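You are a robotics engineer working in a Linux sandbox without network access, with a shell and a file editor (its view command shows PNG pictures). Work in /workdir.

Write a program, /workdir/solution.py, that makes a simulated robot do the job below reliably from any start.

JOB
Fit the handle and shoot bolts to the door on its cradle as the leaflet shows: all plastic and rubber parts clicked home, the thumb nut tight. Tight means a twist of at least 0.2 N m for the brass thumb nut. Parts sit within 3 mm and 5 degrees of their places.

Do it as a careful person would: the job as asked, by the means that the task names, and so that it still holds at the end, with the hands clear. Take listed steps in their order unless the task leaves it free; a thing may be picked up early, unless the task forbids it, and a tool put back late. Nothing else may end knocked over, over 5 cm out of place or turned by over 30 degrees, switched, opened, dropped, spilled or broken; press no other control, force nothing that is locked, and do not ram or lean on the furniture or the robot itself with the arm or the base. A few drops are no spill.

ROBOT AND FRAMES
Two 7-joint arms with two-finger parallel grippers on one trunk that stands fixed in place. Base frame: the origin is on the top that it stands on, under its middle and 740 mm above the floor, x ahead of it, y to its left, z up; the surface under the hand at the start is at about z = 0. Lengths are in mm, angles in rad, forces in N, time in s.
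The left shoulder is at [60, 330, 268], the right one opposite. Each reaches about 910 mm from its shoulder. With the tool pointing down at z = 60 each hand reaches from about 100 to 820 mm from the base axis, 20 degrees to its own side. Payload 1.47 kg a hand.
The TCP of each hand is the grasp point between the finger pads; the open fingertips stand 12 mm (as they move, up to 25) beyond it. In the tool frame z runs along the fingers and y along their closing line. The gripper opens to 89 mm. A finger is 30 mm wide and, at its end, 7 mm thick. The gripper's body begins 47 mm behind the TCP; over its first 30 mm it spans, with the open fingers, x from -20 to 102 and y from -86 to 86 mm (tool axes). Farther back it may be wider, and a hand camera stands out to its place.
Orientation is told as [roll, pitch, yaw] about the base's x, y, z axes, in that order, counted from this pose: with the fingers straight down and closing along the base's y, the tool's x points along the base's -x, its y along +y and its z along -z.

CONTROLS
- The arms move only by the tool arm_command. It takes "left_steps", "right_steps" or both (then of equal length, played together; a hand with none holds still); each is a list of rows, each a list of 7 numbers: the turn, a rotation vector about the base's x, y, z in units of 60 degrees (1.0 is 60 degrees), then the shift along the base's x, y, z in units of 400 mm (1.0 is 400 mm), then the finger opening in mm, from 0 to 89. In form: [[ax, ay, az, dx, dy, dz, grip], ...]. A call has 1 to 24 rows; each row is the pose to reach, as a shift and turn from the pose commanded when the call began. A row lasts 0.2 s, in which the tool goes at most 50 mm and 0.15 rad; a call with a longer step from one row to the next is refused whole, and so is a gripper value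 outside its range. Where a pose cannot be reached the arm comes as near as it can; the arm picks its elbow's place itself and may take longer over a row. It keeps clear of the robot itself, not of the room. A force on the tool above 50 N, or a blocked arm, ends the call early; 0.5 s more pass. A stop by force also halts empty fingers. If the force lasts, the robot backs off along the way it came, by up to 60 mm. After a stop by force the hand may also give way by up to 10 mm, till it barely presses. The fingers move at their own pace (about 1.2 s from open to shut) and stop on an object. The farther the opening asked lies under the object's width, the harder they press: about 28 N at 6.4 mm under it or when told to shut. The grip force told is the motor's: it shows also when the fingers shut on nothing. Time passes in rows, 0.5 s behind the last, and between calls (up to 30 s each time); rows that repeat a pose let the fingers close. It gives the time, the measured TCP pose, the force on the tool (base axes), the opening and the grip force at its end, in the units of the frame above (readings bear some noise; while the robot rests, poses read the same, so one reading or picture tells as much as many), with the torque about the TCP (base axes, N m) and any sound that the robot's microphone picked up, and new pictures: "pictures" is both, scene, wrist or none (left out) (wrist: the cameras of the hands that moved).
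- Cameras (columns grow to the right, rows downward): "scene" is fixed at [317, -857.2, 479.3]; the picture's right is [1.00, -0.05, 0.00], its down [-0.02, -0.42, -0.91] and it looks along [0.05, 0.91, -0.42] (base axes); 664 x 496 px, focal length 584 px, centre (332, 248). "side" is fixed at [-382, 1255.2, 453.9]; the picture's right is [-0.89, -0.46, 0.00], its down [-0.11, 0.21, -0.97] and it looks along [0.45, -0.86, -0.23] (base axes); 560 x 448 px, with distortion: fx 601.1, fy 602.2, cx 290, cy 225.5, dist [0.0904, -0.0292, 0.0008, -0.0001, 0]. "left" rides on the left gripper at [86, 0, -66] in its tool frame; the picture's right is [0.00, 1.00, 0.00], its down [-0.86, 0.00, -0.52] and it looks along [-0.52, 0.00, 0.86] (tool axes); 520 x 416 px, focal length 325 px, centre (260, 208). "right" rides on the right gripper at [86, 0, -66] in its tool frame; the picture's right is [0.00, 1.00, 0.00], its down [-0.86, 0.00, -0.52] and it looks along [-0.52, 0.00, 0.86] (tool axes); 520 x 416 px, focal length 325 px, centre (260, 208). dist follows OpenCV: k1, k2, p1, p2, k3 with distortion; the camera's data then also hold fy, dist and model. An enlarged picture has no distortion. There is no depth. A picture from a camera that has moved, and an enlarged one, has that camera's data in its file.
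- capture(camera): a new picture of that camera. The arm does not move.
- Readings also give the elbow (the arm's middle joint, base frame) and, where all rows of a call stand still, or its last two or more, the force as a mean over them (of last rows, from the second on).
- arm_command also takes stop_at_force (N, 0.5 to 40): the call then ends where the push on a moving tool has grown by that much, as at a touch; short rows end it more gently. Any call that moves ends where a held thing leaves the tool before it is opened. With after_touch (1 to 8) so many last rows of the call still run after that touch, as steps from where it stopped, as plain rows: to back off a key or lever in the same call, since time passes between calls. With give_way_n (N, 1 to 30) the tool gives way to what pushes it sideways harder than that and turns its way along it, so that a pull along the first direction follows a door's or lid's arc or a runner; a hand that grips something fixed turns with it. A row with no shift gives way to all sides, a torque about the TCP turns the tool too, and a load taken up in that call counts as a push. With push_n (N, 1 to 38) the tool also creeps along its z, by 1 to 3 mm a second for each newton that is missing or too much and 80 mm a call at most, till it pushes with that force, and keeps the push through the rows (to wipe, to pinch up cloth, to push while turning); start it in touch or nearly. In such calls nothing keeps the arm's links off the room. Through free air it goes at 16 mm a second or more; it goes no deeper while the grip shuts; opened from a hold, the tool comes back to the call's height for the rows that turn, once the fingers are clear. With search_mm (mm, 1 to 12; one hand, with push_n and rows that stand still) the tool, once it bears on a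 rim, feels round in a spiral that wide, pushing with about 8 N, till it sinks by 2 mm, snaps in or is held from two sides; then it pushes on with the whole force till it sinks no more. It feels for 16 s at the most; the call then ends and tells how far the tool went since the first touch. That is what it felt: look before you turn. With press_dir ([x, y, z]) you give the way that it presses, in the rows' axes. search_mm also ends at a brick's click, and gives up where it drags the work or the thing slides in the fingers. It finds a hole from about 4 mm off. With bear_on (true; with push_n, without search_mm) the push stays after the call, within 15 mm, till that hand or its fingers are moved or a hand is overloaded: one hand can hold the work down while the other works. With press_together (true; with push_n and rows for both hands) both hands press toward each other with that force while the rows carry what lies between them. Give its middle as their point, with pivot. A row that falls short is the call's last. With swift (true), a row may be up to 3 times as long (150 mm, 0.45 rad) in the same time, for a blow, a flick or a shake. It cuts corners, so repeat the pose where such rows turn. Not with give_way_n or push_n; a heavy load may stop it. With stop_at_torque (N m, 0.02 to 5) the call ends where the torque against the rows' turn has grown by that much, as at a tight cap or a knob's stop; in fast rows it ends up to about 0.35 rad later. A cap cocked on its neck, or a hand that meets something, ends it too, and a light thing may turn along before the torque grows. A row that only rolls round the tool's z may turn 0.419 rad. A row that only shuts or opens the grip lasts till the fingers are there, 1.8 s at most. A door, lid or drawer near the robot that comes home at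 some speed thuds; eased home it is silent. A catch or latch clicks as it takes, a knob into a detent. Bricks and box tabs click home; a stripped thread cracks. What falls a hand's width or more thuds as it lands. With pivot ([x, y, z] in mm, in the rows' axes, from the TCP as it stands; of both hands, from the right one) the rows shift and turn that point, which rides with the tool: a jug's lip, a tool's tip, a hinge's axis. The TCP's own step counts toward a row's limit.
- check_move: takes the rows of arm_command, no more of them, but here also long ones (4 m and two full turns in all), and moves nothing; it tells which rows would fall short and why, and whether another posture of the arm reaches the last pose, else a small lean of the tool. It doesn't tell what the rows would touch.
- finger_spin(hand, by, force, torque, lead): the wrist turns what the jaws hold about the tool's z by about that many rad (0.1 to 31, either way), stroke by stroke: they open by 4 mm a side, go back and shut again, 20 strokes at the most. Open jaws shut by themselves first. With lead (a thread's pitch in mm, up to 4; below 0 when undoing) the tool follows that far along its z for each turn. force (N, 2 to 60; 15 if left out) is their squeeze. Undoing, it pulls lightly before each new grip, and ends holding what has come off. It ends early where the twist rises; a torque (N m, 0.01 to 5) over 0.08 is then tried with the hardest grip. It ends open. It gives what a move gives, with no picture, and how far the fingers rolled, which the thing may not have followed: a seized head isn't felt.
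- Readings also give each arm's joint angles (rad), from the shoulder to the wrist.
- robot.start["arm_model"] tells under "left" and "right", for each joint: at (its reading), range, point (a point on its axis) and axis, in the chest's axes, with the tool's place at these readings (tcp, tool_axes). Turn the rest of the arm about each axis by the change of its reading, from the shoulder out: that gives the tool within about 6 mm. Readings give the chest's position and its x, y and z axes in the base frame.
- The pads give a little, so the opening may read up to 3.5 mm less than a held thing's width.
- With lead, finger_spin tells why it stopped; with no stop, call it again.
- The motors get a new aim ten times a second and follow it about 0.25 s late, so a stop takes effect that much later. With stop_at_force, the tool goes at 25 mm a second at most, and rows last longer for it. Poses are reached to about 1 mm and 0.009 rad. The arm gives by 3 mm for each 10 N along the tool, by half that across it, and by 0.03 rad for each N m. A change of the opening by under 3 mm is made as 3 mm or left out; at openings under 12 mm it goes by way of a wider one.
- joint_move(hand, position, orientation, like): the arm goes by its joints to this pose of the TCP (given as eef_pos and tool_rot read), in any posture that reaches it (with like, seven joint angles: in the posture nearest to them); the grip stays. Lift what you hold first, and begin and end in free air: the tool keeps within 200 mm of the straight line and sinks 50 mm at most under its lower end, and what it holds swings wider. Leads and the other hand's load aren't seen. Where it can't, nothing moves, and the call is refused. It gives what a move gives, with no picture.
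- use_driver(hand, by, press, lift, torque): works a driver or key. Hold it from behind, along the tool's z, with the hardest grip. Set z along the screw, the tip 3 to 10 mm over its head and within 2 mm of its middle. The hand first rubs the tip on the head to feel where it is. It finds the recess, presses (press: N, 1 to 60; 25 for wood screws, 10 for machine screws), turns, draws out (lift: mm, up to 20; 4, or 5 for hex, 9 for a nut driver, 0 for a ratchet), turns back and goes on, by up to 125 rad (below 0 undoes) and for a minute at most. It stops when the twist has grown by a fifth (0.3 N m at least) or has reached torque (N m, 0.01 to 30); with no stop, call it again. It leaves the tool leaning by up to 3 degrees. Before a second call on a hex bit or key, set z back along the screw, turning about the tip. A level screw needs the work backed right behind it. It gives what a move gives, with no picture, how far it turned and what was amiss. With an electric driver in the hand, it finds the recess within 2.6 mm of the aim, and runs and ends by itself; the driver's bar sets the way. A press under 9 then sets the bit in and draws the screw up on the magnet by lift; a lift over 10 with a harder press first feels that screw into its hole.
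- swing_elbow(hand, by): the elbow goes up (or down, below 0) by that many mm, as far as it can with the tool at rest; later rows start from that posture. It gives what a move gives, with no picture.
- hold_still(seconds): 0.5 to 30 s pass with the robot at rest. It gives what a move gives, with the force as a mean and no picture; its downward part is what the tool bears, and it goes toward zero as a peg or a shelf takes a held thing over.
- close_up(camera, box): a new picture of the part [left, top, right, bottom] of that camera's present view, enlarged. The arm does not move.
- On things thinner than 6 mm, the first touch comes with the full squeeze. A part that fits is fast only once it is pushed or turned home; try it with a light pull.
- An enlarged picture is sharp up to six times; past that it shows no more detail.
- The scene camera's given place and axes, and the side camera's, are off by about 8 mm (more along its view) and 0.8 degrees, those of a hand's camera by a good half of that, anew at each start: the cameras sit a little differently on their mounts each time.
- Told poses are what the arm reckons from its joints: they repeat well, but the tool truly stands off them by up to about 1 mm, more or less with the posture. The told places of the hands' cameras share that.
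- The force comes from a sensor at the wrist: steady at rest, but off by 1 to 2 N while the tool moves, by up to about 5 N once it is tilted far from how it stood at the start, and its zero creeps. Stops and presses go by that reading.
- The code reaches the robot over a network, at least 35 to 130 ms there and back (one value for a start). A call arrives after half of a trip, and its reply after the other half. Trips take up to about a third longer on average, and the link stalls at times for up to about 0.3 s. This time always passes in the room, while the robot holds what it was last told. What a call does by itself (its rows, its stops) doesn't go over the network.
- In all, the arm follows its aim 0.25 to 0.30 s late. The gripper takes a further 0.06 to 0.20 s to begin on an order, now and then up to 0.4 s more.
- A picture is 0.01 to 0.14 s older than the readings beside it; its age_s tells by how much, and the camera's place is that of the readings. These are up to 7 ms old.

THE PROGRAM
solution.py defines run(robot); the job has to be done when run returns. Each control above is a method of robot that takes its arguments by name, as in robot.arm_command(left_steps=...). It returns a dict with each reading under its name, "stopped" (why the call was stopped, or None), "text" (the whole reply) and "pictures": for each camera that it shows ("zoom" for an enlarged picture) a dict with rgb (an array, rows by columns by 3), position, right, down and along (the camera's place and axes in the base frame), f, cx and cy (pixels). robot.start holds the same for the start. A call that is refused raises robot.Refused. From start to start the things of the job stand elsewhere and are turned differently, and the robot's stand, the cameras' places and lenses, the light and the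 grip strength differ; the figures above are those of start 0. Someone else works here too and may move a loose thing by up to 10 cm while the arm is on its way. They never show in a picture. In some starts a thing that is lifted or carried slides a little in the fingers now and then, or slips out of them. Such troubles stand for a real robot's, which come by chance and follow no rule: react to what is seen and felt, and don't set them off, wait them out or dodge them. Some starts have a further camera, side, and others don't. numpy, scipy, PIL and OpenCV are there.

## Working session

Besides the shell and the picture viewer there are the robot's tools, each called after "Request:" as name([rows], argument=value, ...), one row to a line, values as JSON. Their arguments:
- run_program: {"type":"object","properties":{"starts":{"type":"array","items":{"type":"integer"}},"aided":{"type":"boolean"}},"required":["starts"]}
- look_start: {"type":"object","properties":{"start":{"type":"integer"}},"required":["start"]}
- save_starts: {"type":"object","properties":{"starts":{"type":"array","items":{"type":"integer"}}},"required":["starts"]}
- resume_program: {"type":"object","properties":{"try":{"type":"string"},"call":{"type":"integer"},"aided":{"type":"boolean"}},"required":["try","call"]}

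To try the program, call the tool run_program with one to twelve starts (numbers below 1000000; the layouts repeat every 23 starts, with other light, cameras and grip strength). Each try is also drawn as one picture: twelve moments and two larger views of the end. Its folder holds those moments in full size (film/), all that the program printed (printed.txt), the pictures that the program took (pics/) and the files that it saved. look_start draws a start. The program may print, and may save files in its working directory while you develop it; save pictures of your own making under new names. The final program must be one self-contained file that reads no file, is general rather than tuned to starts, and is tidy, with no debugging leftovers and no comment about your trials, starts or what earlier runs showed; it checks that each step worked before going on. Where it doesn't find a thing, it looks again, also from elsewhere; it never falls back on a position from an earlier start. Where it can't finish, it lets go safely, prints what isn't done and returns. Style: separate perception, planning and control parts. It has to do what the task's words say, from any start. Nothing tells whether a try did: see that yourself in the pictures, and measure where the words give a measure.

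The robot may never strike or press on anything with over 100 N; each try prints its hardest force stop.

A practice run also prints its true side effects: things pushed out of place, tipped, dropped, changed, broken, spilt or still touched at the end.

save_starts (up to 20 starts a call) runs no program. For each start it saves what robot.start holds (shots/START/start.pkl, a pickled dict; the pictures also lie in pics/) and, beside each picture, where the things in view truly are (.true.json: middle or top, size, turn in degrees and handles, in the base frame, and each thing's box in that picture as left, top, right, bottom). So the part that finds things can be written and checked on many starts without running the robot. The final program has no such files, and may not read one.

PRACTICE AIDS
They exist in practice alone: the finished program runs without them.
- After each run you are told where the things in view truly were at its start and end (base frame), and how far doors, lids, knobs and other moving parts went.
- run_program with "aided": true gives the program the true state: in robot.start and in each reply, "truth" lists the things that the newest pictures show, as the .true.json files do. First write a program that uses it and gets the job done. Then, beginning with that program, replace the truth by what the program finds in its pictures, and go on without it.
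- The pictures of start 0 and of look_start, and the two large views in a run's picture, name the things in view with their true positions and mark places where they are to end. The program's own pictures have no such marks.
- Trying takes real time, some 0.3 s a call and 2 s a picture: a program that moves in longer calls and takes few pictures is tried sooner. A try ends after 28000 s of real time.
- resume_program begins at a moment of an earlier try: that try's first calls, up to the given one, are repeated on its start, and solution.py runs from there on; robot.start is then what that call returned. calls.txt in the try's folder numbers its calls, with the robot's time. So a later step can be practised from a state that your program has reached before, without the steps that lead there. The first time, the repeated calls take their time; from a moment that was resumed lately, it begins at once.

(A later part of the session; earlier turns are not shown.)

```bash
cd /workdir && cat src/20_shapes.py src/30_fit.py
```

```text
# ======================================================================================
# Shapes of the things
# ======================================================================================
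# The cradle, the door and the kit board have x across the bench and z = 0 at their feet.
# A part has z = 0 at the face on which it is seated, with z up as it is fitted.

SPINDLE_X = -15.0
CRADLE_FLOOR, CRADLE_TOP, BOARD_TOP = 12.0, 52.0, 14.0
BOSS_TOP = 18.2
GUIDE_BOSSES = [(SPINDLE_X - 20 * side, side * y) for side in (-1, 1) for y in (70, 140)]
BUFFER_BOSSES = [(46, -150), (46, 150)]
GUIDE_STANDS = [(-30, 54), (-90, 54), (-90, 0), (-90, -54)]
BUFFER_STANDS = [(-30, 0), (-30, -54)]
WASHER_PEG = (90, 54)


def cradle_shape():
    def tab(thickness, low, high):
        wedge = Shape(3.0).prism([(0, 0), (thickness, 0), (thickness, high), (0, low)], -9, 9)
        return Shape().join(wedge, pose(np.c_[X, Z, -Y]))

    corner, nest = tab(6.7, 5, 10), tab(5.7, 5.7, 10)
    s = Shape(5.0).box(-74.8, 74.8, -199.7, 199.7, 0, CRADLE_FLOOR, "top")
    for k in (-1, 1):
        s.box(-74.8, 74.8, 160 * k, 194.8 * k, CRADLE_FLOOR, CRADLE_TOP)
        for j in (-1, 1):
            s.cylinder(6.6, CRADLE_FLOOR, 13.2, 57 * j, 75 * k, "top", 8)
            s.cylinder(5.5, 13.2, 17.5, 57 * j, 75 * k, "", 6)
            s.join(corner, at(65.6 * j, 169.7 * k, CRADLE_TOP, (j - 1) * PI / 2))
            s.join(corner, at(56 * j, 180.6 * k, CRADLE_TOP, k * PI / 2))
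        for y in (0, -62):
            s.join(nest, at(SPINDLE_X + 9.4 * k, y, CRADLE_FLOOR, (k - 1) * PI / 2))
    s.join(nest, at(SPINDLE_X, 12.3, CRADLE_FLOOR, PI / 2))
    s.join(nest, at(SPINDLE_X, -80.3, CRADLE_FLOOR, -PI / 2))
    s.spacing = 2.0
    return s.outline(rectangle(52.6, 65.8, -28, 28), CRADLE_FLOOR + 0.1)


def door_shape():
    s = Shape(6.0).box(-65, 65, -180, 180, 0, 2, "foot")
    for k in (-1, 1):
        notch = SPINDLE_X - 20 * k
        s.box(65 * k, 63.3 * k, -180, 180, 0, 26, "").line((65 * k, -180, 26), (65 * k, 180, 26))
        for x0, x1, top in ((-65, notch - 7, 26), (notch - 7, notch + 7, BOSS_TOP), (notch + 7, 65, 26)):
            s.box(x0, x1, 180 * k, 178.3 * k, 0, top, "").line((x0, 180 * k, top), (x1, 180 * k, top))
        for j in (-1, 1):
            s.line((notch + 7 * j, 179.3 * k, BOSS_TOP), (notch + 7 * j, 179.3 * k, 26))
            s.line((65 * j, 180 * k, 0), (65 * j, 180 * k, 26))
        s.box(65, 73, 78 * k, 122 * k, 0, 10, "")
    s.spacing = 3.0
    for x, y in GUIDE_BOSSES:
        s.box(x - 21, x + 21, y - 8, y + 8, 2, BOSS_TOP, "top sides")
        s.circle(2.55, BOSS_TOP, x - 13, y).circle(2.55, BOSS_TOP, x + 13, y)
    for x, y in BUFFER_BOSSES:
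        s.box(x - 9, x + 9, y - 9, y + 9, 2, 12, "top sides").circle(3.5, 12, x, y)
    for y in (-100, -35, 35, 100):
        s.circle(2, 2.2, 47, y)
    s.box(SPINDLE_X - 20, SPINDLE_X + 20, -20, 20, 2, 6, "top")
    s.spacing = 1.5
    return s.circle(9, 6, SPINDLE_X, 0)


def board_shape():
    s = Shape(6.0).box(-120, 120, -80, 80, 0, BOARD_TOP, "top")
    s.spacing = 1.2
    for x, y in GUIDE_STANDS:
        s.circle(2.8, BOARD_TOP, x - 13, y).circle(2.8, BOARD_TOP, x + 13, y)
    for x, y in BUFFER_STANDS:
        s.circle(3.7, BOARD_TOP, x, y)
    s.circle(9.2, BOARD_TOP, 30, 54)
    return s.cylinder(6, BOARD_TOP, 21, *WASHER_PEG, "", 8).cylinder(2.6, 21, 31, *WASHER_PEG, "", 8)


def rack_shape():
    s = Shape(4.0).box(-105, 105, -44.2, 44.2, 0, 7, "top")
    for x in (-60, 60):
        s.box(x - 4, x + 4, -42.3, 42.3, 7, 17, "top")
    return s


def leaflet_shape():
    face = Shape(6.0).outline(rectangle(0, 297, -210, 210), 0)
    stand = Shape().prism([(0, 0), (200, 0), (148.5, 257.2)], -210, 210, "")
    return Shape().join(face, pose(turn(-PI / 3 * Y))).join(stand, pose(np.c_[X, Z, -Y]))


def other_kit_shape():
    """The kit board of the next work place."""
    return Shape(4.0).box(-108, 108, -116, 116, 0, 30, "top")


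def other_kit_room():
    """That board, with the room that the things on and behind it take."""
    s = other_kit_shape().box(-95, 95, -100, 0, 0, 64).box(-100, 100, 0, 116, 0, 108)
    return s.box(-115, 125, 116, 700, 0, 80).solids


def unexplored_room():
    """The room that things may take on a bench not yet seen."""
    return Shape().box(-150, 900, -1250, 1250, 0, 110).box(520, 900, -1250, 1250, 0, 265).solids


def robot_room():
    """The arms' columns, the trunk and the wall behind the bench."""
    s = Shape().cylinder(48, 0, 110).box(-120, 76, -28, 28, 0, 120).box(752, 940, -1250, 1250, 0, 900)
    s.box(-150, 14, -22, 22, 0, 250).box(-200, -22, -22, 22, 0, 620)
    for y in (-330, 330):
        s.cylinder(66, 0, 16, 60, y).cylinder(50, 16, 300, 60, y).box(-60, 60, y - 30, y + 30, 0, 70)
    return s.solids


def handle_shape():
    s = Shape(2.0).box(-11.9, 79.8, -8.9, 8.9, 0, 9.5).cylinder(8, 9.5, 37, edges="sides")
    s.spacing = 1.3
    s.cylinder(17.1, 37, 39.7, edges="top").cylinder(6, 39.7, 52, edges="foot sides")
    s.box(-4, 4, -4, 4, 52, 68, "top sides").cylinder(3, 68, 85, edges="sides")
    return s.cone(3, 85, 2, 86, edges="top")


def bush_shape():
    s = Shape(1.0).cylinder(13, 0.3, 7.7).circle(6.25, 7.7)
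    return s.cylinder(9, -5, 0.3, edges="foot sides").circle(6.25, -5)


def crank_shape():
    plate = [(-27, -7), (-10, -13), (10, -13), (27, -7), (27, 7), (10, 13), (-10, 13), (-27, 7)]
    s = Shape(1.2).prism(plate, 0, 4).box(-9, 9, -9, 9, 4, 16)
    s.outline(rectangle(-4.25, 4.25, -4.25, 4.25), 16).outline(rectangle(-4.25, 4.25, -4.25, 4.25), 0)
    for x in (-20, 20):
        s.cylinder(3, 4, 15.5, x, 0, "sides", 12).cone(3, 15.5, 2, 16.5, x, 0, "top sides", 12)
    return s


def bolt_shape():
    s = Shape(3.0).prism([(-7, -6), (188, -6), (196, -3), (196, 3), (188, 6), (-7, 6)], 0, 3.8)
    s.spacing = 0.6
    return s.circle(3.35, 3.8).circle(3.35, 0)


def clip_shape():
    return Shape(0.7).cylinder(7, 0, 9.8).cone(7, 9.8, 4.5, 11.6, edges="").circle(3, 0)


def guide_shape():
    s = Shape(1.0).box(-18.8, 18.8, -6.8, 6.8, 4.5, 12.8, "top sides")
    s.line((-7, -6.8, 4.5), (7, -6.8, 4.5)).line((-7, 6.8, 4.5), (7, 6.8, 4.5))
    for k in (-1, 1):
        s.box(6.9 * k, 19 * k, -7, 7, 0, 4.5, "foot sides")
        s.cylinder(2.5, -6, 0, 13 * k, 0, "sides", 12).cone(1.5, -7, 2.5, -6, 13 * k, 0, "foot sides", 12)
    return s


def washer_shape():
    return Shape(0.8).cylinder(11, 0.3, 2.7).circle(3.4, 2.7).circle(3.4, 0.3)


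def nut_shape():
    return Shape(1.0).cylinder(12.4, 3.3, 12.6).circle(3.25, 12.6).cylinder(7, 0, 3.3, edges="").circle(3.25, 0)


def buffer_shape():
    s = Shape(0.8).cylinder(7.95, 0, 15).cone(7.95, 15, 5.95, 17, edges="top sides")
    return s.cylinder(3.5, -5.7, 0, edges="sides").cone(2.55, -7, 3.5, -5.7, edges="foot sides")


Pinch = namedtuple("Pinch", "middle axis width half_length half_height")
Pinch.__doc__ = "Two opposite faces that the fingers can close on."
Colour = namedtuple("Colour", "contrast low high")
Colour.__doc__ = "How a part stands out from its ground, and its range, in redness, yellowness and lightness."

RED = Colour((1.3, 0, 0), (0.42, -0.3, -2), (2, 0.7, 2))
BLUE = Colour((-1, -1, 0), (-2, -2, -2), (-0.08, -0.22, 2))
BRASS = Colour((-1.8, 1.8, 0), (-0.15, 0.36, -2), (0.42, 2, 2))
BLACK = Colour((-0.5, -0.5, -1), (-0.2, -0.25, -3), (0.22, 0.22, -0.1))
PALE = Colour((-1.3, -1.3, 0.9), (-0.15, -0.2, -0.45), (0.17, 0.2, 3))
DARK = Colour((0, 0, 0), (-0.3, -0.35, -3), (0.1, 0.1, 1))


class Kind:
    """A sort of part. folds tells how often it repeats about its z (0 if it is round).

    rests lists how it can lie, the usual way first: the direction that then points down,
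    in degrees from its -z and round its z.
    """

    def __init__(self, name, count, shape, colour, folds, rests, pinches, reversible=False):
        self.name, self.count, self.shape, self.colour = name, count, shape, colour
        self.folds, self.pinches = folds, pinches
        corners = shape.solids.corners
        self.middle = (corners.min(axis=0) + corners.max(axis=0)) / 2
        self.radius = float(np.linalg.norm(corners - self.middle, axis=1).max())
        self.rests = [self.lying(*np.radians(rest)) for rest in rests]
        self.twins = [at(yaw=2 * PI * k / (folds or 24)) for k in range(folds or 24)]
        self.faces = [np.eye(4)] + reversible * [pose(turn(PI * X), 2 * self.middle[2] * Z)]

    def lying(self, tilt, azimuth):
        """The pose of the part on a level ground, with its middle over the origin."""
        down = (np.sin(tilt) * np.cos(azimuth), np.sin(tilt) * np.sin(azimuth), -np.cos(tilt))
        R = align(down, -Z)
        return pose(R, -np.r_[(R @ self.middle)[:2], (self.shape.solids.corners @ R[2]).min()])

    def spun(self, T, step):
        """A pose, turned about the vertical through the origin in every way that looks different."""
        folds = self.folds if abs(T[2, 2]) > 0.999 else 1
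        return [at(yaw=a) @ T for a in np.arange(0, 2 * PI / folds - 1e-6, step)] if folds else [T]

    def twin(self, T, like):
        """Of the poses that come to the same as T, the one turned most like another."""
        twins = [T @ face @ twin for face in self.faces for twin in self.twins]
        T = max(twins, key=lambda twin: (twin[:3, :3] * like[:3, :3]).sum())
        return T if self.folds else pose(align(like[:3, 2], T[:3, 2]) @ like[:3, :3], T[:3, 3])

    def misfit(self, T, seat):
        """How far any point of the part is from its place."""
        corners = self.shape.solids.corners
        return float(np.linalg.norm(apply(self.twin(T, seat), corners) - apply(seat, corners), axis=1).max())


HANDLE = Kind("handle", 1, handle_shape(), PALE, 1, [(0, 0), (78, 90), (78, -90), (82, 180), (135, 0)],
              [Pinch((0, 0, 60), X, 8, 4, 8), Pinch((0, 0, 60), Y, 8, 4, 8)])
BUSH = Kind("bush", 1, bush_shape(), PALE, 0, [(0, 0), (90, 90), (53, 90), (180, 90)],
            [Pinch((0, 0, 4), X, 26, 0, 3.7)])
CRANK = Kind("crank", 1, crank_shape(), BRASS, 2, [(0, 0), (108, 90), (110, 0), (180, 0)],
             [Pinch((0, 0, 10), Y, 18, 9, 6), Pinch((0, 0, 2), Y, 26, 10, 2), Pinch((0, 0, 2), X, 54, 7, 2)])
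BOLT = Kind("shoot bolt", 2, bolt_shape(), DARK, 1, [(0, 0)], [Pinch((62, 0, 1.9), Y, 12, 5, 1.9)], True)
CLIP = Kind("clip", 2, clip_shape(), RED, 0, [(0, 0), (90, 90), (180, 90)], [Pinch((0, 0, 5), X, 14, 0, 4.8)])
GUIDE = Kind("bolt guide", 4, guide_shape(), BLUE, 2, [(90, 90), (180, 0), (0, 0), (90, 0), (50, 90)],
             [Pinch((0, 0, 8.6), Y, 13.8, 12, 4.2), Pinch((0, 0, 6.4), X, 38, 6.8, 6.4)])
WASHER = Kind("washer", 1, washer_shape(), PALE, 0, [(0, 0)], [Pinch((0, 0, 1.5), X, 22, 0, 1.2)], True)
NUT = Kind("thumb nut", 1, nut_shape(), BRASS, 0, [(0, 0), (90, 90), (180, 90)],
           [Pinch((0, 0, 8), X, 24.8, 0, 4.6)])
BUFFER = Kind("buffer", 2, buffer_shape(), BLACK, 0, [(90, 90), (180, 90), (0, 0), (50, 90), (135, 90)],
              [Pinch((0, 0, 7.5), X, 16, 0, 7.5), Pinch((0, 0, -3), X, 7, 0, 2.8)])
SMALL_KINDS = [CRANK, GUIDE, CLIP, NUT, BUSH, WASHER, BUFFER]
KINDS = SMALL_KINDS + [HANDLE, BOLT]
DOOR, CRADLE, BOARD = door_shape(), cradle_shape(), board_shape()
RACK, LEAFLET, OTHER_KIT = rack_shape(), leaflet_shape(), other_kit_shape()


def fingertip(gap):
    """How far the fingertips stand beyond the TCP at this opening."""
    return np.sqrt(55.0 ** 2 - (gap / 2 - 9) ** 2) - 29.3


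def finger_boxes(gap, sweep=0.0):
    """The fingers, then their links, as boxes in the tool frame; sweep adds what opening them covers."""
    tip, boxes = fingertip(gap), []
    for half_width, y0, y1, z0, z1 in ((13, 0, 7, -1.1, 0), (15, 0, 7, -3, -1.1), (16, 0, 7, -39, -3),
                                       (8, 7, 13.5, -40, -9), (15, 2, 19, -66, -39), (7, 19, 35, -70, -47),
                                       (7, 35, 51, -84, -60)):
        for k in (-1, 1):
            sides = sorted((k * (gap / 2 + y0), k * (gap / 2 + y1 + sweep / 2)))
            boxes.append((-half_width, half_width, *sides, tip + z0, tip + z1))
    return boxes


HAND_BOXES = [(-21, 31, -50, 50, -80, -47), (-37, 37, -50, 50, -160, -80), (-52, -37, -17, 17, -122, -80),
              (73, 95, -13, 13, -92, -65), (95, 110, -13, 13, -98, -76), (37, 73, -5, 5, -122, -92),
              (-45, 45, -50, 50, -260, -160)]


def box_probes(boxes, spacing):
    """Points along the edges of boxes in the tool frame, and on the faces that go first."""
    probes = []
    for limits in boxes:
        axes = [np.linspace(low, high, int(np.ceil((high - low) / spacing)) + 1)
                for low, high in zip(limits[::2], limits[1::2])]
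        points = np.stack(np.meshgrid(*axes), axis=-1).reshape(-1, 3)
        outermost = (points == limits[::2]) | (points == limits[1::2])
        probes.append(points[(outermost.sum(axis=1) > 1) | (points[:, 2] == limits[5])])
    return np.vstack(probes)


def finger_solids(gap):
    s = Shape()
    for limits in finger_boxes(gap):
        s.box(*limits, edges="")
    return s.solids


# ======================================================================================
# Perception
# ======================================================================================

class View:
    """A picture with its camera's pose, and the bodies of the hand that stand in its way."""

    def __init__(self, picture, camera, correction=None, blockers=None):
        self.camera = camera
        axes = np.c_[picture["right"], picture["down"], picture["along"]]
        self.told = pose(Rotation.from_matrix(axes).as_matrix(), picture["position"])
        self.pose = self.told if correction is None else self.told @ correction
        self.f, self.centre = picture["f"], np.array([picture["cx"], picture["cy"]]) - 0.5
        self.rgb = picture["rgb"]
        self.size = np.array(self.rgb.shape[1::-1])
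        self.blockers = blockers or Solids()
        self._blurred, self._fields = {}, {}

    @property
    def eye(self):
        return self.pose[:3, 3]

    def project(self, points):
        local = (points - self.eye) @ self.pose[:3, :3]
        return self.centre + self.f * local[..., :2] / np.maximum(local[..., 2:], 1e-3)

    def rays(self, pixels):
        flat = (np.atleast_2d(pixels) - self.centre) / self.f
        return unit(np.c_[flat, np.ones(len(flat))] @ self.pose[:3, :3].T)

    def on_level(self, pixels, z):
        rays = self.rays(pixels)
        return self.eye + rays * (z - self.eye[2]) / np.minimum(rays[:, 2:], -0.05)

    def covers(self, points, border=3):
        pixels = self.project(points)
        return ((pixels > border) & (pixels < self.size - 1 - border)).all(axis=-1)

    def pixel_size(self, point):
        return max(float((point - self.eye) @ self.pose[:3, 2]), 1.0) / self.f

    def colours(self, points, blur=0.8):
        """The colours at these points in space, from a picture smoothed over so many pixels."""
        level = int(np.clip(round(2 * np.log2(blur / 0.8)), 0, 7))
        if level not in self._blurred:
            self._blurred[level] = cv2.GaussianBlur(self.rgb.astype(np.float32), (0, 0), 0.8 * 2 ** (level / 2))
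        pixels = self.project(points).astype(np.float32).reshape(len(points), -1, 2)
        values = cv2.remap(self._blurred[level], pixels, None, cv2.INTER_LINEAR, borderMode=cv2.BORDER_REPLICATE)
        return values.reshape(*points.shape[:-1], 3)

    def shrunk(self, scale):
        """The picture at a smaller scale, and where the hand leaves it free."""
        size = np.maximum(np.round(self.size * scale).astype(int), 8)
        small = cv2.resize(self.rgb.astype(np.float32), size, interpolation=cv2.INTER_AREA)
        free = np.ones(small.shape[:2], np.uint8)
        for _, corners in self.blockers.bodies:
            outline = np.clip((self.project(corners) + 0.5) * size / self.size - 0.5, -1e4, 1e4)
            cv2.fillConvexPoly(free, cv2.convexHull(np.round(outline).astype(np.int32)), 0)
        return small, cv2.erode(free, np.ones((5, 5)))

    def edge_field(self, scale):
        """For each pixel of the shrunk picture, the edge there as a vector at twice its angle."""
        scale = min(1.12 ** round(np.log(scale) / np.log(1.12)), 1.0)
        if scale not in self._fields:
            small, free = self.shrunk(scale)
            small = cv2.GaussianBlur(small, (0, 0), 0.7)
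            slope = cv2.Sobel(small, -1, 1, 0) + 1j * cv2.Sobel(small, -1, 0, 1)
            field = np.square(slope).sum(axis=2) / np.square(8 * (small.mean(axis=2) + 50))
            field *= free / (np.abs(field) + 0.04 ** 2)
            self._fields[scale] = np.dstack([field.real, field.imag]).astype(np.float32)
        return self._fields[scale]


Fit = namedtuple("Fit", "pose score seen")
Fit.__doc__ = "A pose, the share of the edges in sight that the pictures confirm, and their count."


def edges_in_sight(shape, T, view, others=None):
    """Edge points of a shape at pose T that a view should show, with their tangents."""
    eye = apply(inverse(T), view.eye)
    points, tangents = shape.edges(eye)
    shown = ~shape.solids.hide(points, eye, -0.12)
    points, tangents = apply(T, points[shown]), tangents[shown] @ T[:3, :3].T
    shown = view.covers(points) & (np.abs((tangents * unit(points - view.eye)).sum(axis=1)) < 0.96)
    points, tangents = points[shown], tangents[shown]
    shown = ~view.blockers.hide(points, view.eye, 0.4)
    if others is not None:
        shown &= ~others.hide(points, view.eye, -0.2)
    return points[shown], tangents[shown]


def find_edges(view, points, tangents, reach):
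    """Looks across each edge point, within a reach, for the likeliest step in colour.

    Returns the directions looked in, the offsets found and how clear each step is (0 to 1).
    """
    pixel = view.pixel_size(points.mean(axis=0))
    pitch = max(reach / 8, 0.6 * pixel)
    half = max(int(round(reach / pitch)), 2) + 2
    offsets = np.arange(-half, half + 1) * pitch
    across = unit(np.cross(tangents, points - view.eye))
    along = np.array([-1.0, 0.0, 1.0]) * max(1.3 * pixel, 0.3)
    grid = (points[:, None, None] + offsets[None, :, None, None] * across[:, None, None]
            + along[None, None, :, None] * tangents[:, None, None])
    blur = max(0.8, 0.8 * pitch / pixel)
    colours = view.colours(grid, blur)
    profile = colours.mean(axis=2)
    slope = np.linalg.norm(profile[:, 2:] - profile[:, :-2], axis=2) / (2 * pitch / pixel)
    drift = np.linalg.norm(colours[:, 1:-1, 2] - colours[:, 1:-1, 0], axis=2) / (2 * along[2] / pixel)
    slope = np.maximum(slope - drift, 0) * np.hypot(blur, 1.0) / (profile[:, 1:-1].mean(axis=2) + 50)
    peak = (slope[:, 1:-1] >= slope[:, :-2]) & (slope[:, 1:-1] > slope[:, 2:])
    clarity = slope[:, 1:-1] ** 2 / (slope[:, 1:-1] ** 2 + 0.045 ** 2)
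    merit = peak * clarity * slope[:, 1:-1] ** 0.3 * np.exp(-(offsets[2:-2] / offsets[-3]) ** 2)
    rows, best = np.arange(len(points)), merit.argmax(axis=1)
    before, top, after = (slope[rows, best + k] for k in range(3))
    between = np.clip(0.5 * (before - after) / np.minimum(before - 2 * top + after, -1e-9), -0.5, 0.5)
    return across, offsets[2:-2][best] + between * pitch, (peak * clarity)[rows, best]


def fit(shape, T, views, slack, reaches=(3.0, 1.5, 0.8, 0.4), others=None, axes=None):
    """Moves a shape from pose T till its edges lie on those in the pictures.

    slack tells how far the pose may be off T: three turns, then three shifts, about and
    along the given axes (those of the base frame if left out).
    """
    basis = np.kron(np.eye(2), np.eye(3) if axes is None else axes)
    prior = basis @ np.diag(1 / np.square(slack)) @ basis.T
    start, score, seen = T, 0.0, 0
    for reach in np.repeat(reaches, 2):
        found = []
        for view in views:
            points, tangents = edges_in_sight(shape, T, view, others)
            if len(points):
                floor = max(0.12, 0.6 * view.pixel_size(T[:3, 3]))
                found.append((points, *find_edges(view, points, tangents, reach), np.full(len(points), floor)))
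        if sum(len(f[0]) for f in found) < 8:
            return Fit(T, 0.0, 0)
        points, across, offsets, clarity, floor = (np.concatenate(column) for column in zip(*found))
        jacobian = np.c_[np.cross(points - T[:3, 3], across), across]
        drift, step = difference(T, start), np.zeros(6)
        for share in (1.0, 0.6, 0.4, 0.3):
            scale = np.maximum(share * reach, floor)
            weights = clarity / (1 + ((offsets - jacobian @ step) / scale) ** 2) ** 2 / (2 * scale) ** 2
            weights *= min(1.0, 60 / len(points))  # the errors along an edge don't average out
            step = np.linalg.solve(jacobian.T @ (weights[:, None] * jacobian) + prior,
                                   jacobian.T @ (weights * offsets) - prior @ drift)
        T = moved(T, step)
        misses = (offsets - jacobian @ step) / np.maximum(2 * floor, 0.35)
        score, seen = float(np.mean(clarity * np.exp(-misses ** 2))), len(points)
    return Fit(T, score, seen)


def grid(centre, half_x, half_y, cell):
    """Level points around a centre."""
    xs, ys = (np.arange(-round(half / cell), round(half / cell) + 1) * cell for half in (half_x, half_y))
    return np.stack(np.meshgrid(xs, ys, [0.0]), axis=-1).reshape(-1, 3) + centre


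def search(shape, guesses, view, shifts, cell, count):
    """Tries a shape at each guessed pose with each shift; gives the poses that match a view best."""
    field = view.edge_field(view.pixel_size(guesses[0][:3, 3] + shifts.mean(axis=0)) / cell)
    scale = np.array(field.shape[1::-1]) / view.size
    lens = np.c_[np.r_[np.diag(view.f * scale), [(0, 0)]], np.r_[(view.centre + 0.5) * scale - 0.5, 1]]
    lens = lens @ view.pose[:3, :3].T
    batches = np.array_split((shifts @ lens.T).astype(np.float32), len(shifts) // 600 + 1)
    matches = []
    for T in guesses:
        eye = apply(inverse(T), view.eye)
        points, tangents = shape.edges(eye)
        chosen = np.linspace(0, len(points) - 1, min(len(points), 200)).astype(int)
        chosen = chosen[~shape.solids.hide(points[chosen], eye, -0.12)]
        points, tangents = apply(T, points[chosen]), tangents[chosen] @ T[:3, :3].T
        along = (view.project(points + tangents) - view.project(points)) @ (1, 1j)
        weights = -along ** 2 / (np.abs(along) + 1e-6) / np.abs(along).sum()
        weights = np.c_[weights.real, weights.imag].ravel().astype(np.float32)
        seen, scores = (lens @ (points - view.eye).T).astype(np.float32), []
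        for batch in batches:
            u, v, w = (seen[k] + batch[:, k:k + 1] for k in range(3))
            scores.append(cv2.remap(field, u / w, v / w, cv2.INTER_NEAREST).reshape(len(batch), -1) @ weights)
        scores = np.concatenate(scores)
        for _ in range(min(count, 3)):
            best = scores.argmax()
            matches.append((scores[best], shifted(T, shifts[best])))
            good = np.flatnonzero(scores > 0.3 * scores[best])
            scores[good[np.abs(shifts[good] - shifts[best]).max(axis=1) < 8 * cell]] = -1
    corners, distinct = shape.solids.corners[::5], []
    for score, T in sorted(matches, key=lambda match: -match[0]):
        if score < 0 or len(distinct) == count:
            break
        if all(np.abs(apply(T, corners) - apply(other, corners)).max() > 5 * cell for other in distinct):
            distinct.append(T)
    return distinct


def mount_correction(sightings):
    """How a camera truly sits on its hand, from (view, pose) sightings of a thing flat on the bench.

    Gives the thing's pose as well, and by how many mm the sightings disagree.
    """
    def misfits(p):
        correction, thing = pose(turn(p[:3]), p[3:6]), at(p[6], p[7], 0, p[8])
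        errors = [difference(view.told @ correction @ inverse(view.pose) @ T, thing) for view, T in sightings]
        return np.r_[np.ravel(np.array(errors) / (0.004, 0.004, 0.002, 0.5, 0.5, 0.7)), p[:3] / 0.01, p[3:6] / 8]

    T = sightings[0][1]
    solution = least_squares(misfits, np.r_[np.zeros(6), T[:2, 3], yaw_of(T)], loss="soft_l1", x_scale="jac")
    p, spread = solution.x, np.abs(solution.fun[:-6].reshape(-1, 6)[:, 3:]).max() * 0.6
    return pose(turn(p[:3]), p[3:6]), at(*p[6:8], 0, p[8]), spread
```

```bash
cd /workdir && cat src/10_geometry.py; cat dev/trace.py dev/record.py dev/v.py dev/sim.py dev/ed.py
```

```text
"""Fits a handle and shoot bolts to a door on its cradle, in the order of the leaflet.

Parts of this file: geometry, shapes of the things, perception, planning, control, the job.
Lengths are in mm, angles in rad; poses are 4x4 matrices in the base frame.
"""
import functools
import itertools
from collections import namedtuple

import cv2
import numpy as np
from scipy.optimize import least_squares
from scipy.spatial.transform import Rotation

# ======================================================================================
# Geometry
# ======================================================================================

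PI = np.pi
X, Y, Z = np.eye(3)
TOOL_DOWN = np.diag([-1.0, 1.0, -1.0])


def unit(v):
    v = np.asarray(v, float)
    return v / np.maximum(np.linalg.norm(v, axis=-1, keepdims=True), 1e-9)


def turn(vector):
    """Rotation matrix of a rotation vector."""
    return cv2.Rodrigues(np.asarray(vector, float))[0]


def turn_vector(matrix):
    return Rotation.from_matrix(matrix).as_rotvec()


def pose(rotation=None, position=None):
    T = np.eye(4)
    if rotation is not None:
        T[:3, :3] = rotation
    if position is not None:
        T[:3, 3] = position
    return T


def at(x=0.0, y=0.0, z=0.0, yaw=0.0):
    return pose(turn(yaw * Z), (x, y, z))


def inverse(T):
    return pose(T[:3, :3].T, -T[:3, :3].T @ T[:3, 3])


def apply(T, points):
    return np.asarray(points, float) @ T[:3, :3].T + T[:3, 3]


def shifted(T, shift):
    return pose(T[:3, :3], T[:3, 3] + shift)


def moved(T, step):
    """T turned about its own origin by step[:3] and shifted by step[3:], in base axes."""
    return pose(turn(step[:3]) @ T[:3, :3], T[:3, 3] + step[3:])


def difference(A, B):
    """The step that takes pose B to pose A."""
    return np.r_[turn_vector(A[:3, :3] @ B[:3, :3].T), A[:3, 3] - B[:3, 3]]


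def distance(A, B):
    return float(np.linalg.norm(A[:3, 3] - B[:3, 3]))


def angle(a, b):
    return float(np.arccos(np.clip(unit(a) @ unit(b), -1, 1)))


def align(a, b):
    """The smallest rotation that takes direction a to direction b."""
    axis = np.cross(a, b)
    if np.linalg.norm(axis) < 1e-6:
        axis = np.cross(a, X if abs(unit(a)[0]) < 0.9 else Y)
    return turn(unit(axis) * angle(a, b))


def yaw_of(T):
    return float(np.arctan2(T[1, 0], T[0, 0]))


def wrap(a, period=2 * PI):
    return (a + period / 2) % period - period / 2


def body_top(planes, x, y, swell=0.0):
    """The height of a convex body over each place; 0 beside it."""
    rise = np.where(np.abs(planes[:, 2]) < 1e-6, 1e-6, planes[:, 2])
    offsets = planes[:, 3] + swell * np.hypot(planes[:, 0], planes[:, 1])
    bounds = (offsets - x[..., None] * planes[:, 0] - y[..., None] * planes[:, 1]) / rise
    top = bounds[..., rise > 0].min(axis=-1)
    return np.where(top >= bounds[..., rise < 0].max(axis=-1), top, 0.0)


class Solids:
    """A set of convex bodies, each given by its planes as rows (normal, offset) and its corners."""

    def __init__(self, bodies=()):
        self.bodies = list(bodies)
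        self.planes = np.vstack([planes for planes, _ in self.bodies] or [np.zeros((0, 4))])
        self.corners = np.vstack([corners for _, corners in self.bodies] or [np.zeros((0, 3))])
        self.starts = np.cumsum([0] + [len(planes) for planes, _ in self.bodies[:-1]])

    def __add__(self, other):
        return Solids(self.bodies + other.bodies)

    def placed(self, T):
        back = pose(T[:3, :3].T, T[:3, :3].T @ T[:3, 3])
        return Solids((planes @ back, apply(T, corners)) for planes, corners in self.bodies)

    def gaps(self, points):
        """How far each point lies outside each body (below 0 inside)."""
        heights = points @ self.planes[:, :3].T - self.planes[:, 3]
        return np.maximum.reduceat(heights, self.starts, axis=1)

    def near(self, centre, radius):
        if not self.bodies:
            return self
        return Solids(itertools.compress(self.bodies, self.gaps(np.array([centre]))[0] < radius))

    def clearance(self, points):
        return self.gaps(points).min(axis=1) if self.bodies else np.full(len(points), 1e3)

    def level_under(self, points):
        """The height of the first thing under each point, or of the bench."""
        heights = np.zeros(np.shape(points)[:-1])
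        for planes, corners in self.bodies:
            top = body_top(planes, points[..., 0], points[..., 1])
            heights = np.maximum(heights, np.where(top <= points[..., 2], top, 0))
        return heights

    def _spans(self, points, eye, margin):
        """Where the line from each point (0) to the eye (1) enters and leaves each body."""
        room = self.planes[:, 3] + margin - points @ self.planes[:, :3].T
        rate = (eye - points) @ self.planes[:, :3].T
        rate[np.abs(rate) < 1e-9] = 1e-9
        crossing = room / rate
        enter = np.maximum.reduceat(np.where(rate < 0, crossing, 0.0), self.starts, axis=1)
        leave = np.minimum.reduceat(np.where(rate > 0, crossing, 1.0), self.starts, axis=1)
        return np.maximum(enter, 0), np.minimum(leave, 1)

    def hide(self, points, eye, margin=0.0):
        """Which points cannot be seen from the eye; the margin swells the bodies."""
        if not self.bodies or not len(points):
            return np.zeros(len(points), bool)
        enter, leave = self._spans(points, eye, margin)
        return (enter < leave).any(axis=1)

    def first_hit(self, points, eye):
        """What the eye meets first on its way to each point."""
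        if not self.bodies:
            return points
        enter, leave = self._spans(points, eye, 0.0)
        return points + (eye - points) * np.where(enter < leave, leave, 0).max(axis=1, keepdims=True)


class Shape:
    """A thing's convex bodies, and points along the edges that it shows in a picture."""

    def __init__(self, spacing=2.0):
        self.spacing = spacing
        self.points, self.tangents = np.zeros((0, 3)), np.zeros((0, 3))
        self.walls = np.zeros((0, 5))  # points on axes of round walls, with radius and flare
        self.solids = Solids()

    def _add(self, points, tangents):
        self.points = np.vstack([self.points, points])
        self.tangents = np.vstack([self.tangents, tangents])
        return self

    def _body(self, sides, foot, z0, top, z1):
        corners = np.vstack([np.c_[foot, np.full(len(foot), z0)], np.c_[top, np.full(len(top), z1)]])
        self.solids += Solids([(np.vstack([sides, (0, 0, 1, z1), (0, 0, -1, -z0)]), corners)])

    def _fractions(self, length):
        count = max(2, int(round(length / self.spacing)))
        return (np.arange(count) + 0.5) / count

    def line(self, a, b):
        a, b = np.array(a, float), np.array(b, float)
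        s = self._fractions(np.linalg.norm(b - a))
        return self._add(a + s[:, None] * (b - a), np.tile(unit(b - a), (len(s), 1)))

    def outline(self, polygon, z):
        for a, b in zip(polygon, polygon[1:] + polygon[:1]):
            self.line((*a, z), (*b, z))
        return self

    def circle(self, r, z, x=0.0, y=0.0):
        a = 2 * PI * self._fractions(max(2 * PI * r, 12 * self.spacing))
        return self._add(np.c_[x + r * np.cos(a), y + r * np.sin(a), z + 0 * a],
                         np.c_[-np.sin(a), np.cos(a), 0 * a])

    def prism(self, polygon, z0, z1, edges="top foot sides"):
        """A convex polygon, anticlockwise, raised from z0 to z1."""
        corners = np.array(polygon, float)
        normals = unit((np.roll(corners, -1, axis=0) - corners)[:, ::-1] * (1, -1))
        sides = np.c_[normals, np.zeros(len(corners)), (normals * corners).sum(axis=1)]
        self._body(sides, corners, z0, corners, z1)
        if "top" in edges:
            self.outline(polygon, z1)
        if "foot" in edges:
            self.outline(polygon, z0)
        if "sides" in edges:
            for corner in polygon:
                self.line((*corner, z0), (*corner, z1))
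        return self

    def box(self, x0, x1, y0, y1, z0, z1, edges="top foot sides"):
        return self.prism(rectangle(x0, x1, y0, y1), z0, z1, edges)

    def cone(self, r0, z0, r1, z1, x=0.0, y=0.0, edges="top foot sides", facets=20):
        flare = (r1 - r0) / (z1 - z0)
        a = 2 * PI * np.arange(facets) / facets
        sides = np.c_[np.cos(a), np.sin(a), -flare + 0 * a,
                      r0 * np.cos(PI / facets) - flare * z0 + x * np.cos(a) + y * np.sin(a)]
        ring = np.c_[np.cos(a + PI / facets), np.sin(a + PI / facets)]
        self._body(sides / np.hypot(1, flare), (x, y) + r0 * ring, z0, (x, y) + r1 * ring, z1)
        if "top" in edges:
            self.circle(r1, z1, x, y)
        if "foot" in edges:
            self.circle(r0, z0, x, y)
        if "sides" in edges:
            s = self._fractions(2 * (z1 - z0))
            self.walls = np.vstack([self.walls, np.c_[x + 0 * s, y + 0 * s, z0 + s * (z1 - z0),
                                                      r0 + s * (r1 - r0), flare + 0 * s]])
        return self

    def cylinder(self, r, z0, z1, x=0.0, y=0.0, edges="top foot sides", facets=20):
        return self.cone(r, z0, r, z1, x, y, edges, facets)

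    def join(self, other, T):
        """Adds a shape without round walls at pose T."""
        self.solids += other.solids.placed(T)
        return self._add(apply(T, other.points), other.tangents @ T[:3, :3].T)

    def edges(self, eye):
        """Edge points and tangents, with the contours of round walls as seen from the eye."""
        points, tangents = [self.points], [self.tangents]
        axis, radius, flare = self.walls[:, :3], self.walls[:, 3], self.walls[:, 4]
        sight = eye - axis
        cosine = (radius + flare * sight[:, 2]) / np.maximum(np.hypot(sight[:, 0], sight[:, 1]), 1e-6)
        shown = np.abs(cosine) < 1
        for side in (-1, 1):
            a = np.arctan2(sight[:, 1], sight[:, 0]) + side * np.arccos(np.clip(cosine, -1, 1))
            outward = np.c_[np.cos(a), np.sin(a), 0 * a]
            points.append((axis + radius[:, None] * outward)[shown])
            tangents.append(unit(Z + flare[:, None] * outward)[shown])
        return np.vstack(points), np.vstack(tangents)


def rectangle(x0, x1, y0, y1):
    (x0, x1), (y0, y1) = sorted((x0, x1)), sorted((y0, y1))
    return [(x0, y0), (x1, y0), (x1, y1), (x0, y1)]


VERBOSE=True
def _fmt(v):
    if isinstance(v,Fit): return 'Fit(%s s%.2f n%d)'%(_fmt(v.pose),v.score,v.seen)
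    if isinstance(v,Grip): return 'Grip(%s %s w%.0f/%.0f room%.1f hold%s -> %s)'%(v.hand.name[0],_fmt(v.tool),v.width,v.opening,v.room,apply(inverse(v.part)@v.tool,fingertip(v.width)*Z).round(1).tolist(),_fmt(v.part))
    if isinstance(v,np.ndarray) and v.shape==(4,4): return '[%.1f %.1f %.1f y%.1f t%.1f]'%(*v[:3,3],np.degrees(yaw_of(v)),np.degrees(angle(v[:3,2],Z)))
    if isinstance(v,np.ndarray): return str(v.round(1).tolist())
    if isinstance(v,Thing): return '%s@%s'%(v.kind.name if v.kind else 'thing',_fmt(v.pose))
    if isinstance(v,(Kind,Hand)): return v.name
    if isinstance(v,float): return '%.2f'%v
    if isinstance(v,Berth): return 'B'+_fmt(v.pose)
    if isinstance(v,(tuple,list)): return '('+' '.join(_fmt(x) for x in v[:4])+')'
    if isinstance(v,(View,Solids,Shape,Planner,dict)): return '.'
    return str(v)
_depth=[0]; _pics=[0]
def _draw(view,shape,T,others,tag):
    im=np.clip(view.rgb,0,255).astype(np.uint8).copy()
    P,t=edges_in_sight(shape,T,view,others)
    for u in view.project(P): cv2.circle(im,tuple(int(v) for v in u*16),10,(0,255,0),-1,cv2.LINE_AA,4)
    _pics[0]+=1; name='f%03d_%s'%(_pics[0],tag); cv2.imwrite(name+'.jpg',im[...,::-1]); return name
def _wrapf(name,getargs):
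    f=globals()[name]
    def g(*a,**k):
        _depth[0]+=1
        try: r=f(*a,**k)
        finally: _depth[0]-=1
        if _depth[0]==0 or name=='fit' and _depth[0]==100:
            shape,T,views,others=getargs(*a,**k); tag=''
            if isinstance(r,Fit):
                tag=' '.join(_draw(v,shape,r.pose,others,name) for v in views[:2])
                kinds=[q for q in KINDS if q.shape is shape]
                if kinds: tag+=' share '+_fmt([outline_share(kinds[0],r.pose,v,others) for v in views[:2]])+' misfit %.1f'%kinds[0].misfit(r.pose,T)
            print('  >',name,_fmt(T),'=',_fmt(r),tag)
        return r
    globals()[name]=g
_wrapf('fit',lambda shape,T,views,slack,reaches=None,others=None,axes=None:(shape,T,views,others))
_wrapf('best_fit',lambda shape,poses,views,slack,reaches,others=None:(shape,poses[0] if poses else np.eye(4),views,others))
_wrapf('pose_from_one',lambda kind,hint,view,others:(kind.shape,hint,[view],others))
_wrapf('pose_from_two',lambda kind,hints,views,others:(kind.shape,hints[0],views,others))
_wrapf('pose_in_hand',lambda kind,T,tool,view:(kind.shape,T,[view],None))
_wrapf('find_door',lambda view,c,a,b:(DOOR,at(*c),[view],None))
def _wrapm(cls,name,quiet=False,after=None):
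    f=getattr(cls,name)
    def g(self,*a,**k):
        t=_tm.process_time()
        if not quiet: print('==',name,*map(_fmt,a))
        _depth[0]+=quiet
        try: r=f(self,*a,**k)
        finally: _depth[0]-=quiet
        if r is not None and not quiet or name in('route','placement','touch'): print('  <',name,_fmt(r),'%.1fs'%(_tm.process_time()-t))
        if after: after(self,_tm.process_time()-t)
        return r
    setattr(cls,name,g)
def _show(b,t): print('  scan %.1fs:'%t,'; '.join('%s%s %.2f %s t%.0f'%('' if p in b.loose() else '?',p.kind.name,p.score,p.middle.round().astype(int).tolist(),np.degrees(angle(p.pose[:3,2],Z))) for p in b.things if p.kind and p.loose))
_wrapm(Bench,'scan',True,_show)
for _n in('route','placement','touch'): _wrapm(Planner,_n,True)
for _n in('calibrate','inspect','pick','place','recover','make_room','lower'): _wrapm(Worker,_n)
for _n in('fit_part','is_seated','press','tighten','try_twist','carry_door','clear_cradle'): _wrapm(Fitter,_n)
_mc=mount_correction
def mount_correction(s):
    r=_mc(s); print('  mount',np.degrees(turn_vector(r[0][:3,:3])),r[0][:3,3],_fmt(r[1]),'spread %.2f'%r[2]); return r
_sas=seat_as_seen
def seat_as_seen(seat,*a):
    r=_sas(seat,*a); print('  seat shift',(r-seat)[:3,3]); return r
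import pickle as _pk, time as _tm, traceback as _tb
def _j(v): return ','.join(map(str,v))
class _Rec:
    def __init__(s,r):
        s.r=r; s.Refused=r.Refused; s.start=dict(r.start); s.n=0; s.f=open('log.pkl','wb'); s.t0=_tm.time(); s.now=s.start.get('time',0)
        s.put(('start',None,s.start))
    def put(s,e):
        n,kw,r=e
        if isinstance(r,dict):
            r=dict(r); r['pictures']={k:dict(p,rgb=cv2.imencode('.png',p['rgb'],[cv2.IMWRITE_PNG_COMPRESSION,1])[1]) for k,p in (r.get('pictures') or {}).items()}
        _pk.dump((n,kw,r),s.f); s.f.flush()
    def __getattr__(s,name):
        def call(**kw):
            s.n+=1
            try: r=getattr(s.r,name)(**kw)
            except s.r.Refused as ex:
                s.put((name,kw,str(ex))); print('#%d'%s.n,name,'REFUSED',ex); raise
            s.put((name,kw,dict(r))); s.now=r.get('time',s.now)
            if VERBOSE and name not in('close_up','capture','check_move'):
                hs=[h for h in('left','right') if kw.get('hand')==h or h+'_steps' in kw]
                extra={k:v for k,v in r.items() if not k.startswith(('left_','right_','chest')) and 'allow a turn' not in k and not k.startswith('stopped') and k not in('text','pictures','time','stopped','truth')}
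                print('#%d t%.1f'%(s.n,r['time']),name[:5],{k:v for k,v in kw.items() if not k.endswith('_steps') and k not in('like','position','orientation','hand')} or '',*['%s %s %s F%s g%.1f/%.0f'%(h[0],_j(r[h+'_eef_pos']),_j(r[h+'_tool_rot']),_j(r[h+'_force']),r[h+'_finger_gap'],r[h+'_gripper_force']) for h in hs],(r['stopped'] or '').replace('stopped in row','STOP').replace('the force on the tool changed by as much as was asked','F').split('; the commanded')[0][:150],extra or '')
            return r
        return call
VERBOSE=globals().get('VERBOSE',True)
_run=run
def run(robot):
    global REC
    np.set_printoptions(precision=2,suppress=True,linewidth=200)
    REC=r=_Rec(robot)
    import contextlib
    with open('out.txt','w',buffering=1) as f, contextlib.redirect_stdout(f):
        try: _run(r); err=''
        except Exception: err=_tb.format_exc(); print(err)
    print(err[-900:])
    print('END calls',r.n,'sim',r.now,'real %.0f'%(_tm.time()-r.t0),'cpu %.0f'%_tm.process_time())
"""v.py RUN START [from_t] [to_t] [level]: compact log. level 0: events only, 1: + fits, 2: all"""
import sys,re,glob
run,start=int(sys.argv[1]),sys.argv[2]
t0=float(sys.argv[3]) if len(sys.argv)>3 else 0; t1=float(sys.argv[4]) if len(sys.argv)>4 else 1e9
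lv=int(sys.argv[5]) if len(sys.argv)>5 else 0
t=0
for l in open(glob.glob('/workdir/runs/%03d_start%s/out.txt'%(run,start))[0]):
    l=l.rstrip()
    m=re.match(r'#\d+ t([\d.]+)',l)
    if m: t=float(m.group(1))
    if not t0<=t<=t1: continue
    l=re.sub(r",? ?'stops so far': '[^']*'",'',l).replace(' {}','')
    l=re.sub(r'<bound method.*','',l); l=re.sub(r'(f\d+)_\w+',r'\1',l)
    if l.startswith('#'):
        odd='REFUSED' in l or 'heard' in l or re.search(r'g[\d.]+/\d+ +[a-zA-Z]{2}',l) and not re.search(r'STOP \d+ \(\w+ hand\): F *$',l)
        if lv>=2 or odd or lv==1 and ('STOP' in l or 'push_n' in l): print(l[:260])
    elif l.startswith('  >') or l.startswith('  seat'):
        if lv>=1: print(re.sub(r'^(  > \w+) \[.*?\] =',r'\1',l)[:200])
    elif l.startswith('  scan'):
        if lv>=1: print(l[:900].replace('bolt guide','guide').replace('shoot bolt','bolt').replace(', ',','))
    elif l.startswith('  < route') or l.startswith('  < placement'):
        print(re.sub(r' -> \[.*?\]','',l,count=1)[:230])
    elif l.startswith('==') or l.startswith('  <'):
        if re.match(r'== (pick|place|lower|is_seated)',l) or re.match(r'  < \w+ True',l) or l.startswith('  < is_seated False') : continue
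        if lv>=1 or l.startswith('  <') and 'touch' not in l or re.match('== (recover|make_room)',l): print('%.0f'%t,l[:120])
    elif l.strip(): print('%.0f'%t,l[:250])
"""planner on the true layouts"""
import time
from lib import *
from truth import things
NAMES={'handle':HANDLE,'crank':CRANK,'shoot bolt':BOLT,'washer':WASHER,'bush':BUSH,'clip':CLIP,'buffer':BUFFER,'guide':GUIDE,'nut':NUT}
def true_pose(t):
    k=next(v for n,v in NAMES.items() if n in t['name']); yaw,tilt=np.radians([t['yaw'],t['tilt']])
    if 5<t['tilt']<175: R=turn((yaw+PI/2)*Z)@turn(tilt*X)
    else: R=turn((yaw+(0 if k in(HANDLE,BOLT) else PI/2))*Z)@turn(tilt*X)
    T=pose(R,np.array(t['centre'])-R@k.middle)
    low=apply(T,k.shape.solids.corners)[:,2].min(); g=min((0,12,14,17,21.5),key=lambda z:abs(z-low))
    return k,shifted(T,(g-low)*Z) if abs(g-low)<1.6 else T
def mkbench(s):
    T=things(s); b=Bench(); g=lambda n:[t for t in T if n in t['name']]
    d=g('panel')[0]; w=g('washer')[0]['centre']; cy=round((w[1]+255-25)/50)*50+25
    b.door=b.add(DOOR,at(d['centre'][0]-4,d['centre'][1],0,np.radians(d['yaw']+90))); b.cradle=b.add(CRADLE,at(274.5,cy))
    b.board=b.add(BOARD,at(w[0]-90,w[1]-54)); bs=g('shoot bolt'); m=np.mean([t['centre'] for t in bs],axis=0)
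    b.add(RACK,at(m[0],m[1],0,np.radians(bs[0]['yaw'])))
    b.foreign=robot_room()+LEAFLET.solids.placed(at(551,cy-55))+other_kit_room().placed(at(314,cy+550))+LEAFLET.solids.placed(at(530,cy+800))
    for t in T:
        if 'panel' not in t['name']: k,P=true_pose(t); b.add(k.shape,P,k,1.0)
    class R: start=pickle.load(open('/workdir/shots/%d/start.pkl'%s,'rb'))
    return b,R
def seats(b,k):
    D=b.cradle.pose@at(z=52)
    return {HANDLE:[(D@at(-15,0,-40,-PI/2),.5)],BUSH:[(D@at(-15,0,6),2.5)],CRANK:[(D@at(-15,0,14),.5)],BOLT:[(D@at(-15-20*s,0,18.2,s*PI/2),4) for s in(1,-1)],CLIP:[(D@at(-15+20*s,0,22),2.5) for s in(1,-1)],
     GUIDE:[(D@at(x,y,18.2),2.5) for x,y in GUIDE_BOSSES],WASHER:[(D@at(-15,0,30),1)],NUT:[(D@at(-15,0,33),6.5)],BUFFER:[(D@at(x,y,12),2.5) for x,y in BUFFER_BOSSES]}[k]
def desc(g): return '%s%.0f° w%.0f/%.0f r%.1f'%(g.hand.name[0],np.degrees(angle(g.tool[:3,2],-Z)),g.width,g.opening,g.room)
def teleport(rig,hand,T):
    rig.readings=dict(rig.readings); n=hand.name
    rig.readings[n+'_eef_pos']=T[:3,3]; rig.readings[n+'_tool_rot']=Rotation.from_matrix(T[:3,:3]@TOOL_DOWN).as_euler('xyz'); rig.readings[n+'_joint angles']=hand.kinematics.solve(T)[0][0]; rig.readings[n+'_finger_gap']=30.
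def ways(rig,P,a,z):
    teleport(rig,a.hand,P.parking(a.hand)); out=''
    for g in (a,z):
        T=shifted(g.tool,55*Z); out+='' if P.way(g.hand,T) else ' NOWAY'; teleport(rig,g.hand,T)
    return out
def move(b,rig,p,goals,limit):
    k=p.kind; lines=[]; worst=0
    for hop in range(4):
        t=time.time(); P=Planner(b,rig.hands,[p]); gs=goals or P.spots(k,p.middle); c,a,z=P.route(p,gs,P.stands(k) if goals else [])
        if c>17: c,a,z=P.route(p,gs,P.stands(k)+P.spots(k,p.middle))
        if a is None: print('  NO PLAN',k.name,p.middle.round(),np.degrees(angle(p.pose[:3,2],Z)).round()); return False
        hold=inverse(a.part)@a.tool; w=ways(rig,P,a,z); done=any(z.berth is g for g in gs); worst=max(worst,c+100*bool(w))
        lines.append('%s c%.1f %s>%s %s tip%s%s'%(p.middle.round().astype(int).tolist(),c,desc(a),desc(z),'goal' if done else '',apply(hold,fingertip(a.width)*Z).round(1).tolist(),w)); p.pose=z.berth.pose
        if done: break
    if worst>limit: print('  ',k.name,' | '.join(lines))
    return True
if __name__=='__main__':
 limit=float(sys.argv[1])
 for s in map(int,sys.argv[2:]):
  b,R=mkbench(s); rig=Rig(R); print('START',s)
  for p in b.loose():
    if np.all(np.abs(apply(inverse(b.cradle.pose),p.middle)[:2])<(76,196)): move(b,rig,p,None,limit/2)
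  for k in(HANDLE,BUSH,CRANK,BOLT,CLIP,GUIDE,WASHER,NUT,BUFFER):
    if k is BUSH:
        g=Planner(b,rig.hands,[b.door]).door_grips(b.door.pose,b.cradle.pose@at(z=52))
        if g is None or limit<1: print('   door',g and [(x[:3,3].round().tolist(),round(np.degrees(angle(x[:3,2],-Z)))) for x in g.values()])
        b.door.pose=b.cradle.pose@at(z=52)
    for (T,rel),p in zip(seats(b,k),b.loose([k])):
        move(b,rig,p,[Berth(T,rel,10,b.door)],limit*(1 if k in(GUIDE,BUFFER) else .4))
        p.pose=T; p.loose=False
def sub(f,a,b):
    import glob
    f=glob.glob('/workdir/src/%s*'%f)[0] if f[0].isdigit() else '/workdir/'+f
    s=open(f).read(); assert s.count(a)==1,(f,a[:80],s.count(a)); open(f,'w').write(s.replace(a,b))
def between(f,a,b,new):
    import glob
    f=glob.glob('/workdir/src/%s*'%f)[0]
    s=open(f).read(); assert s.count(a)==1,(f,a,s.count(a)); i=s.index(a); j=s.index(b,i) if b else len(s); open(f,'w').write(s[:i]+new+s[j:])
```

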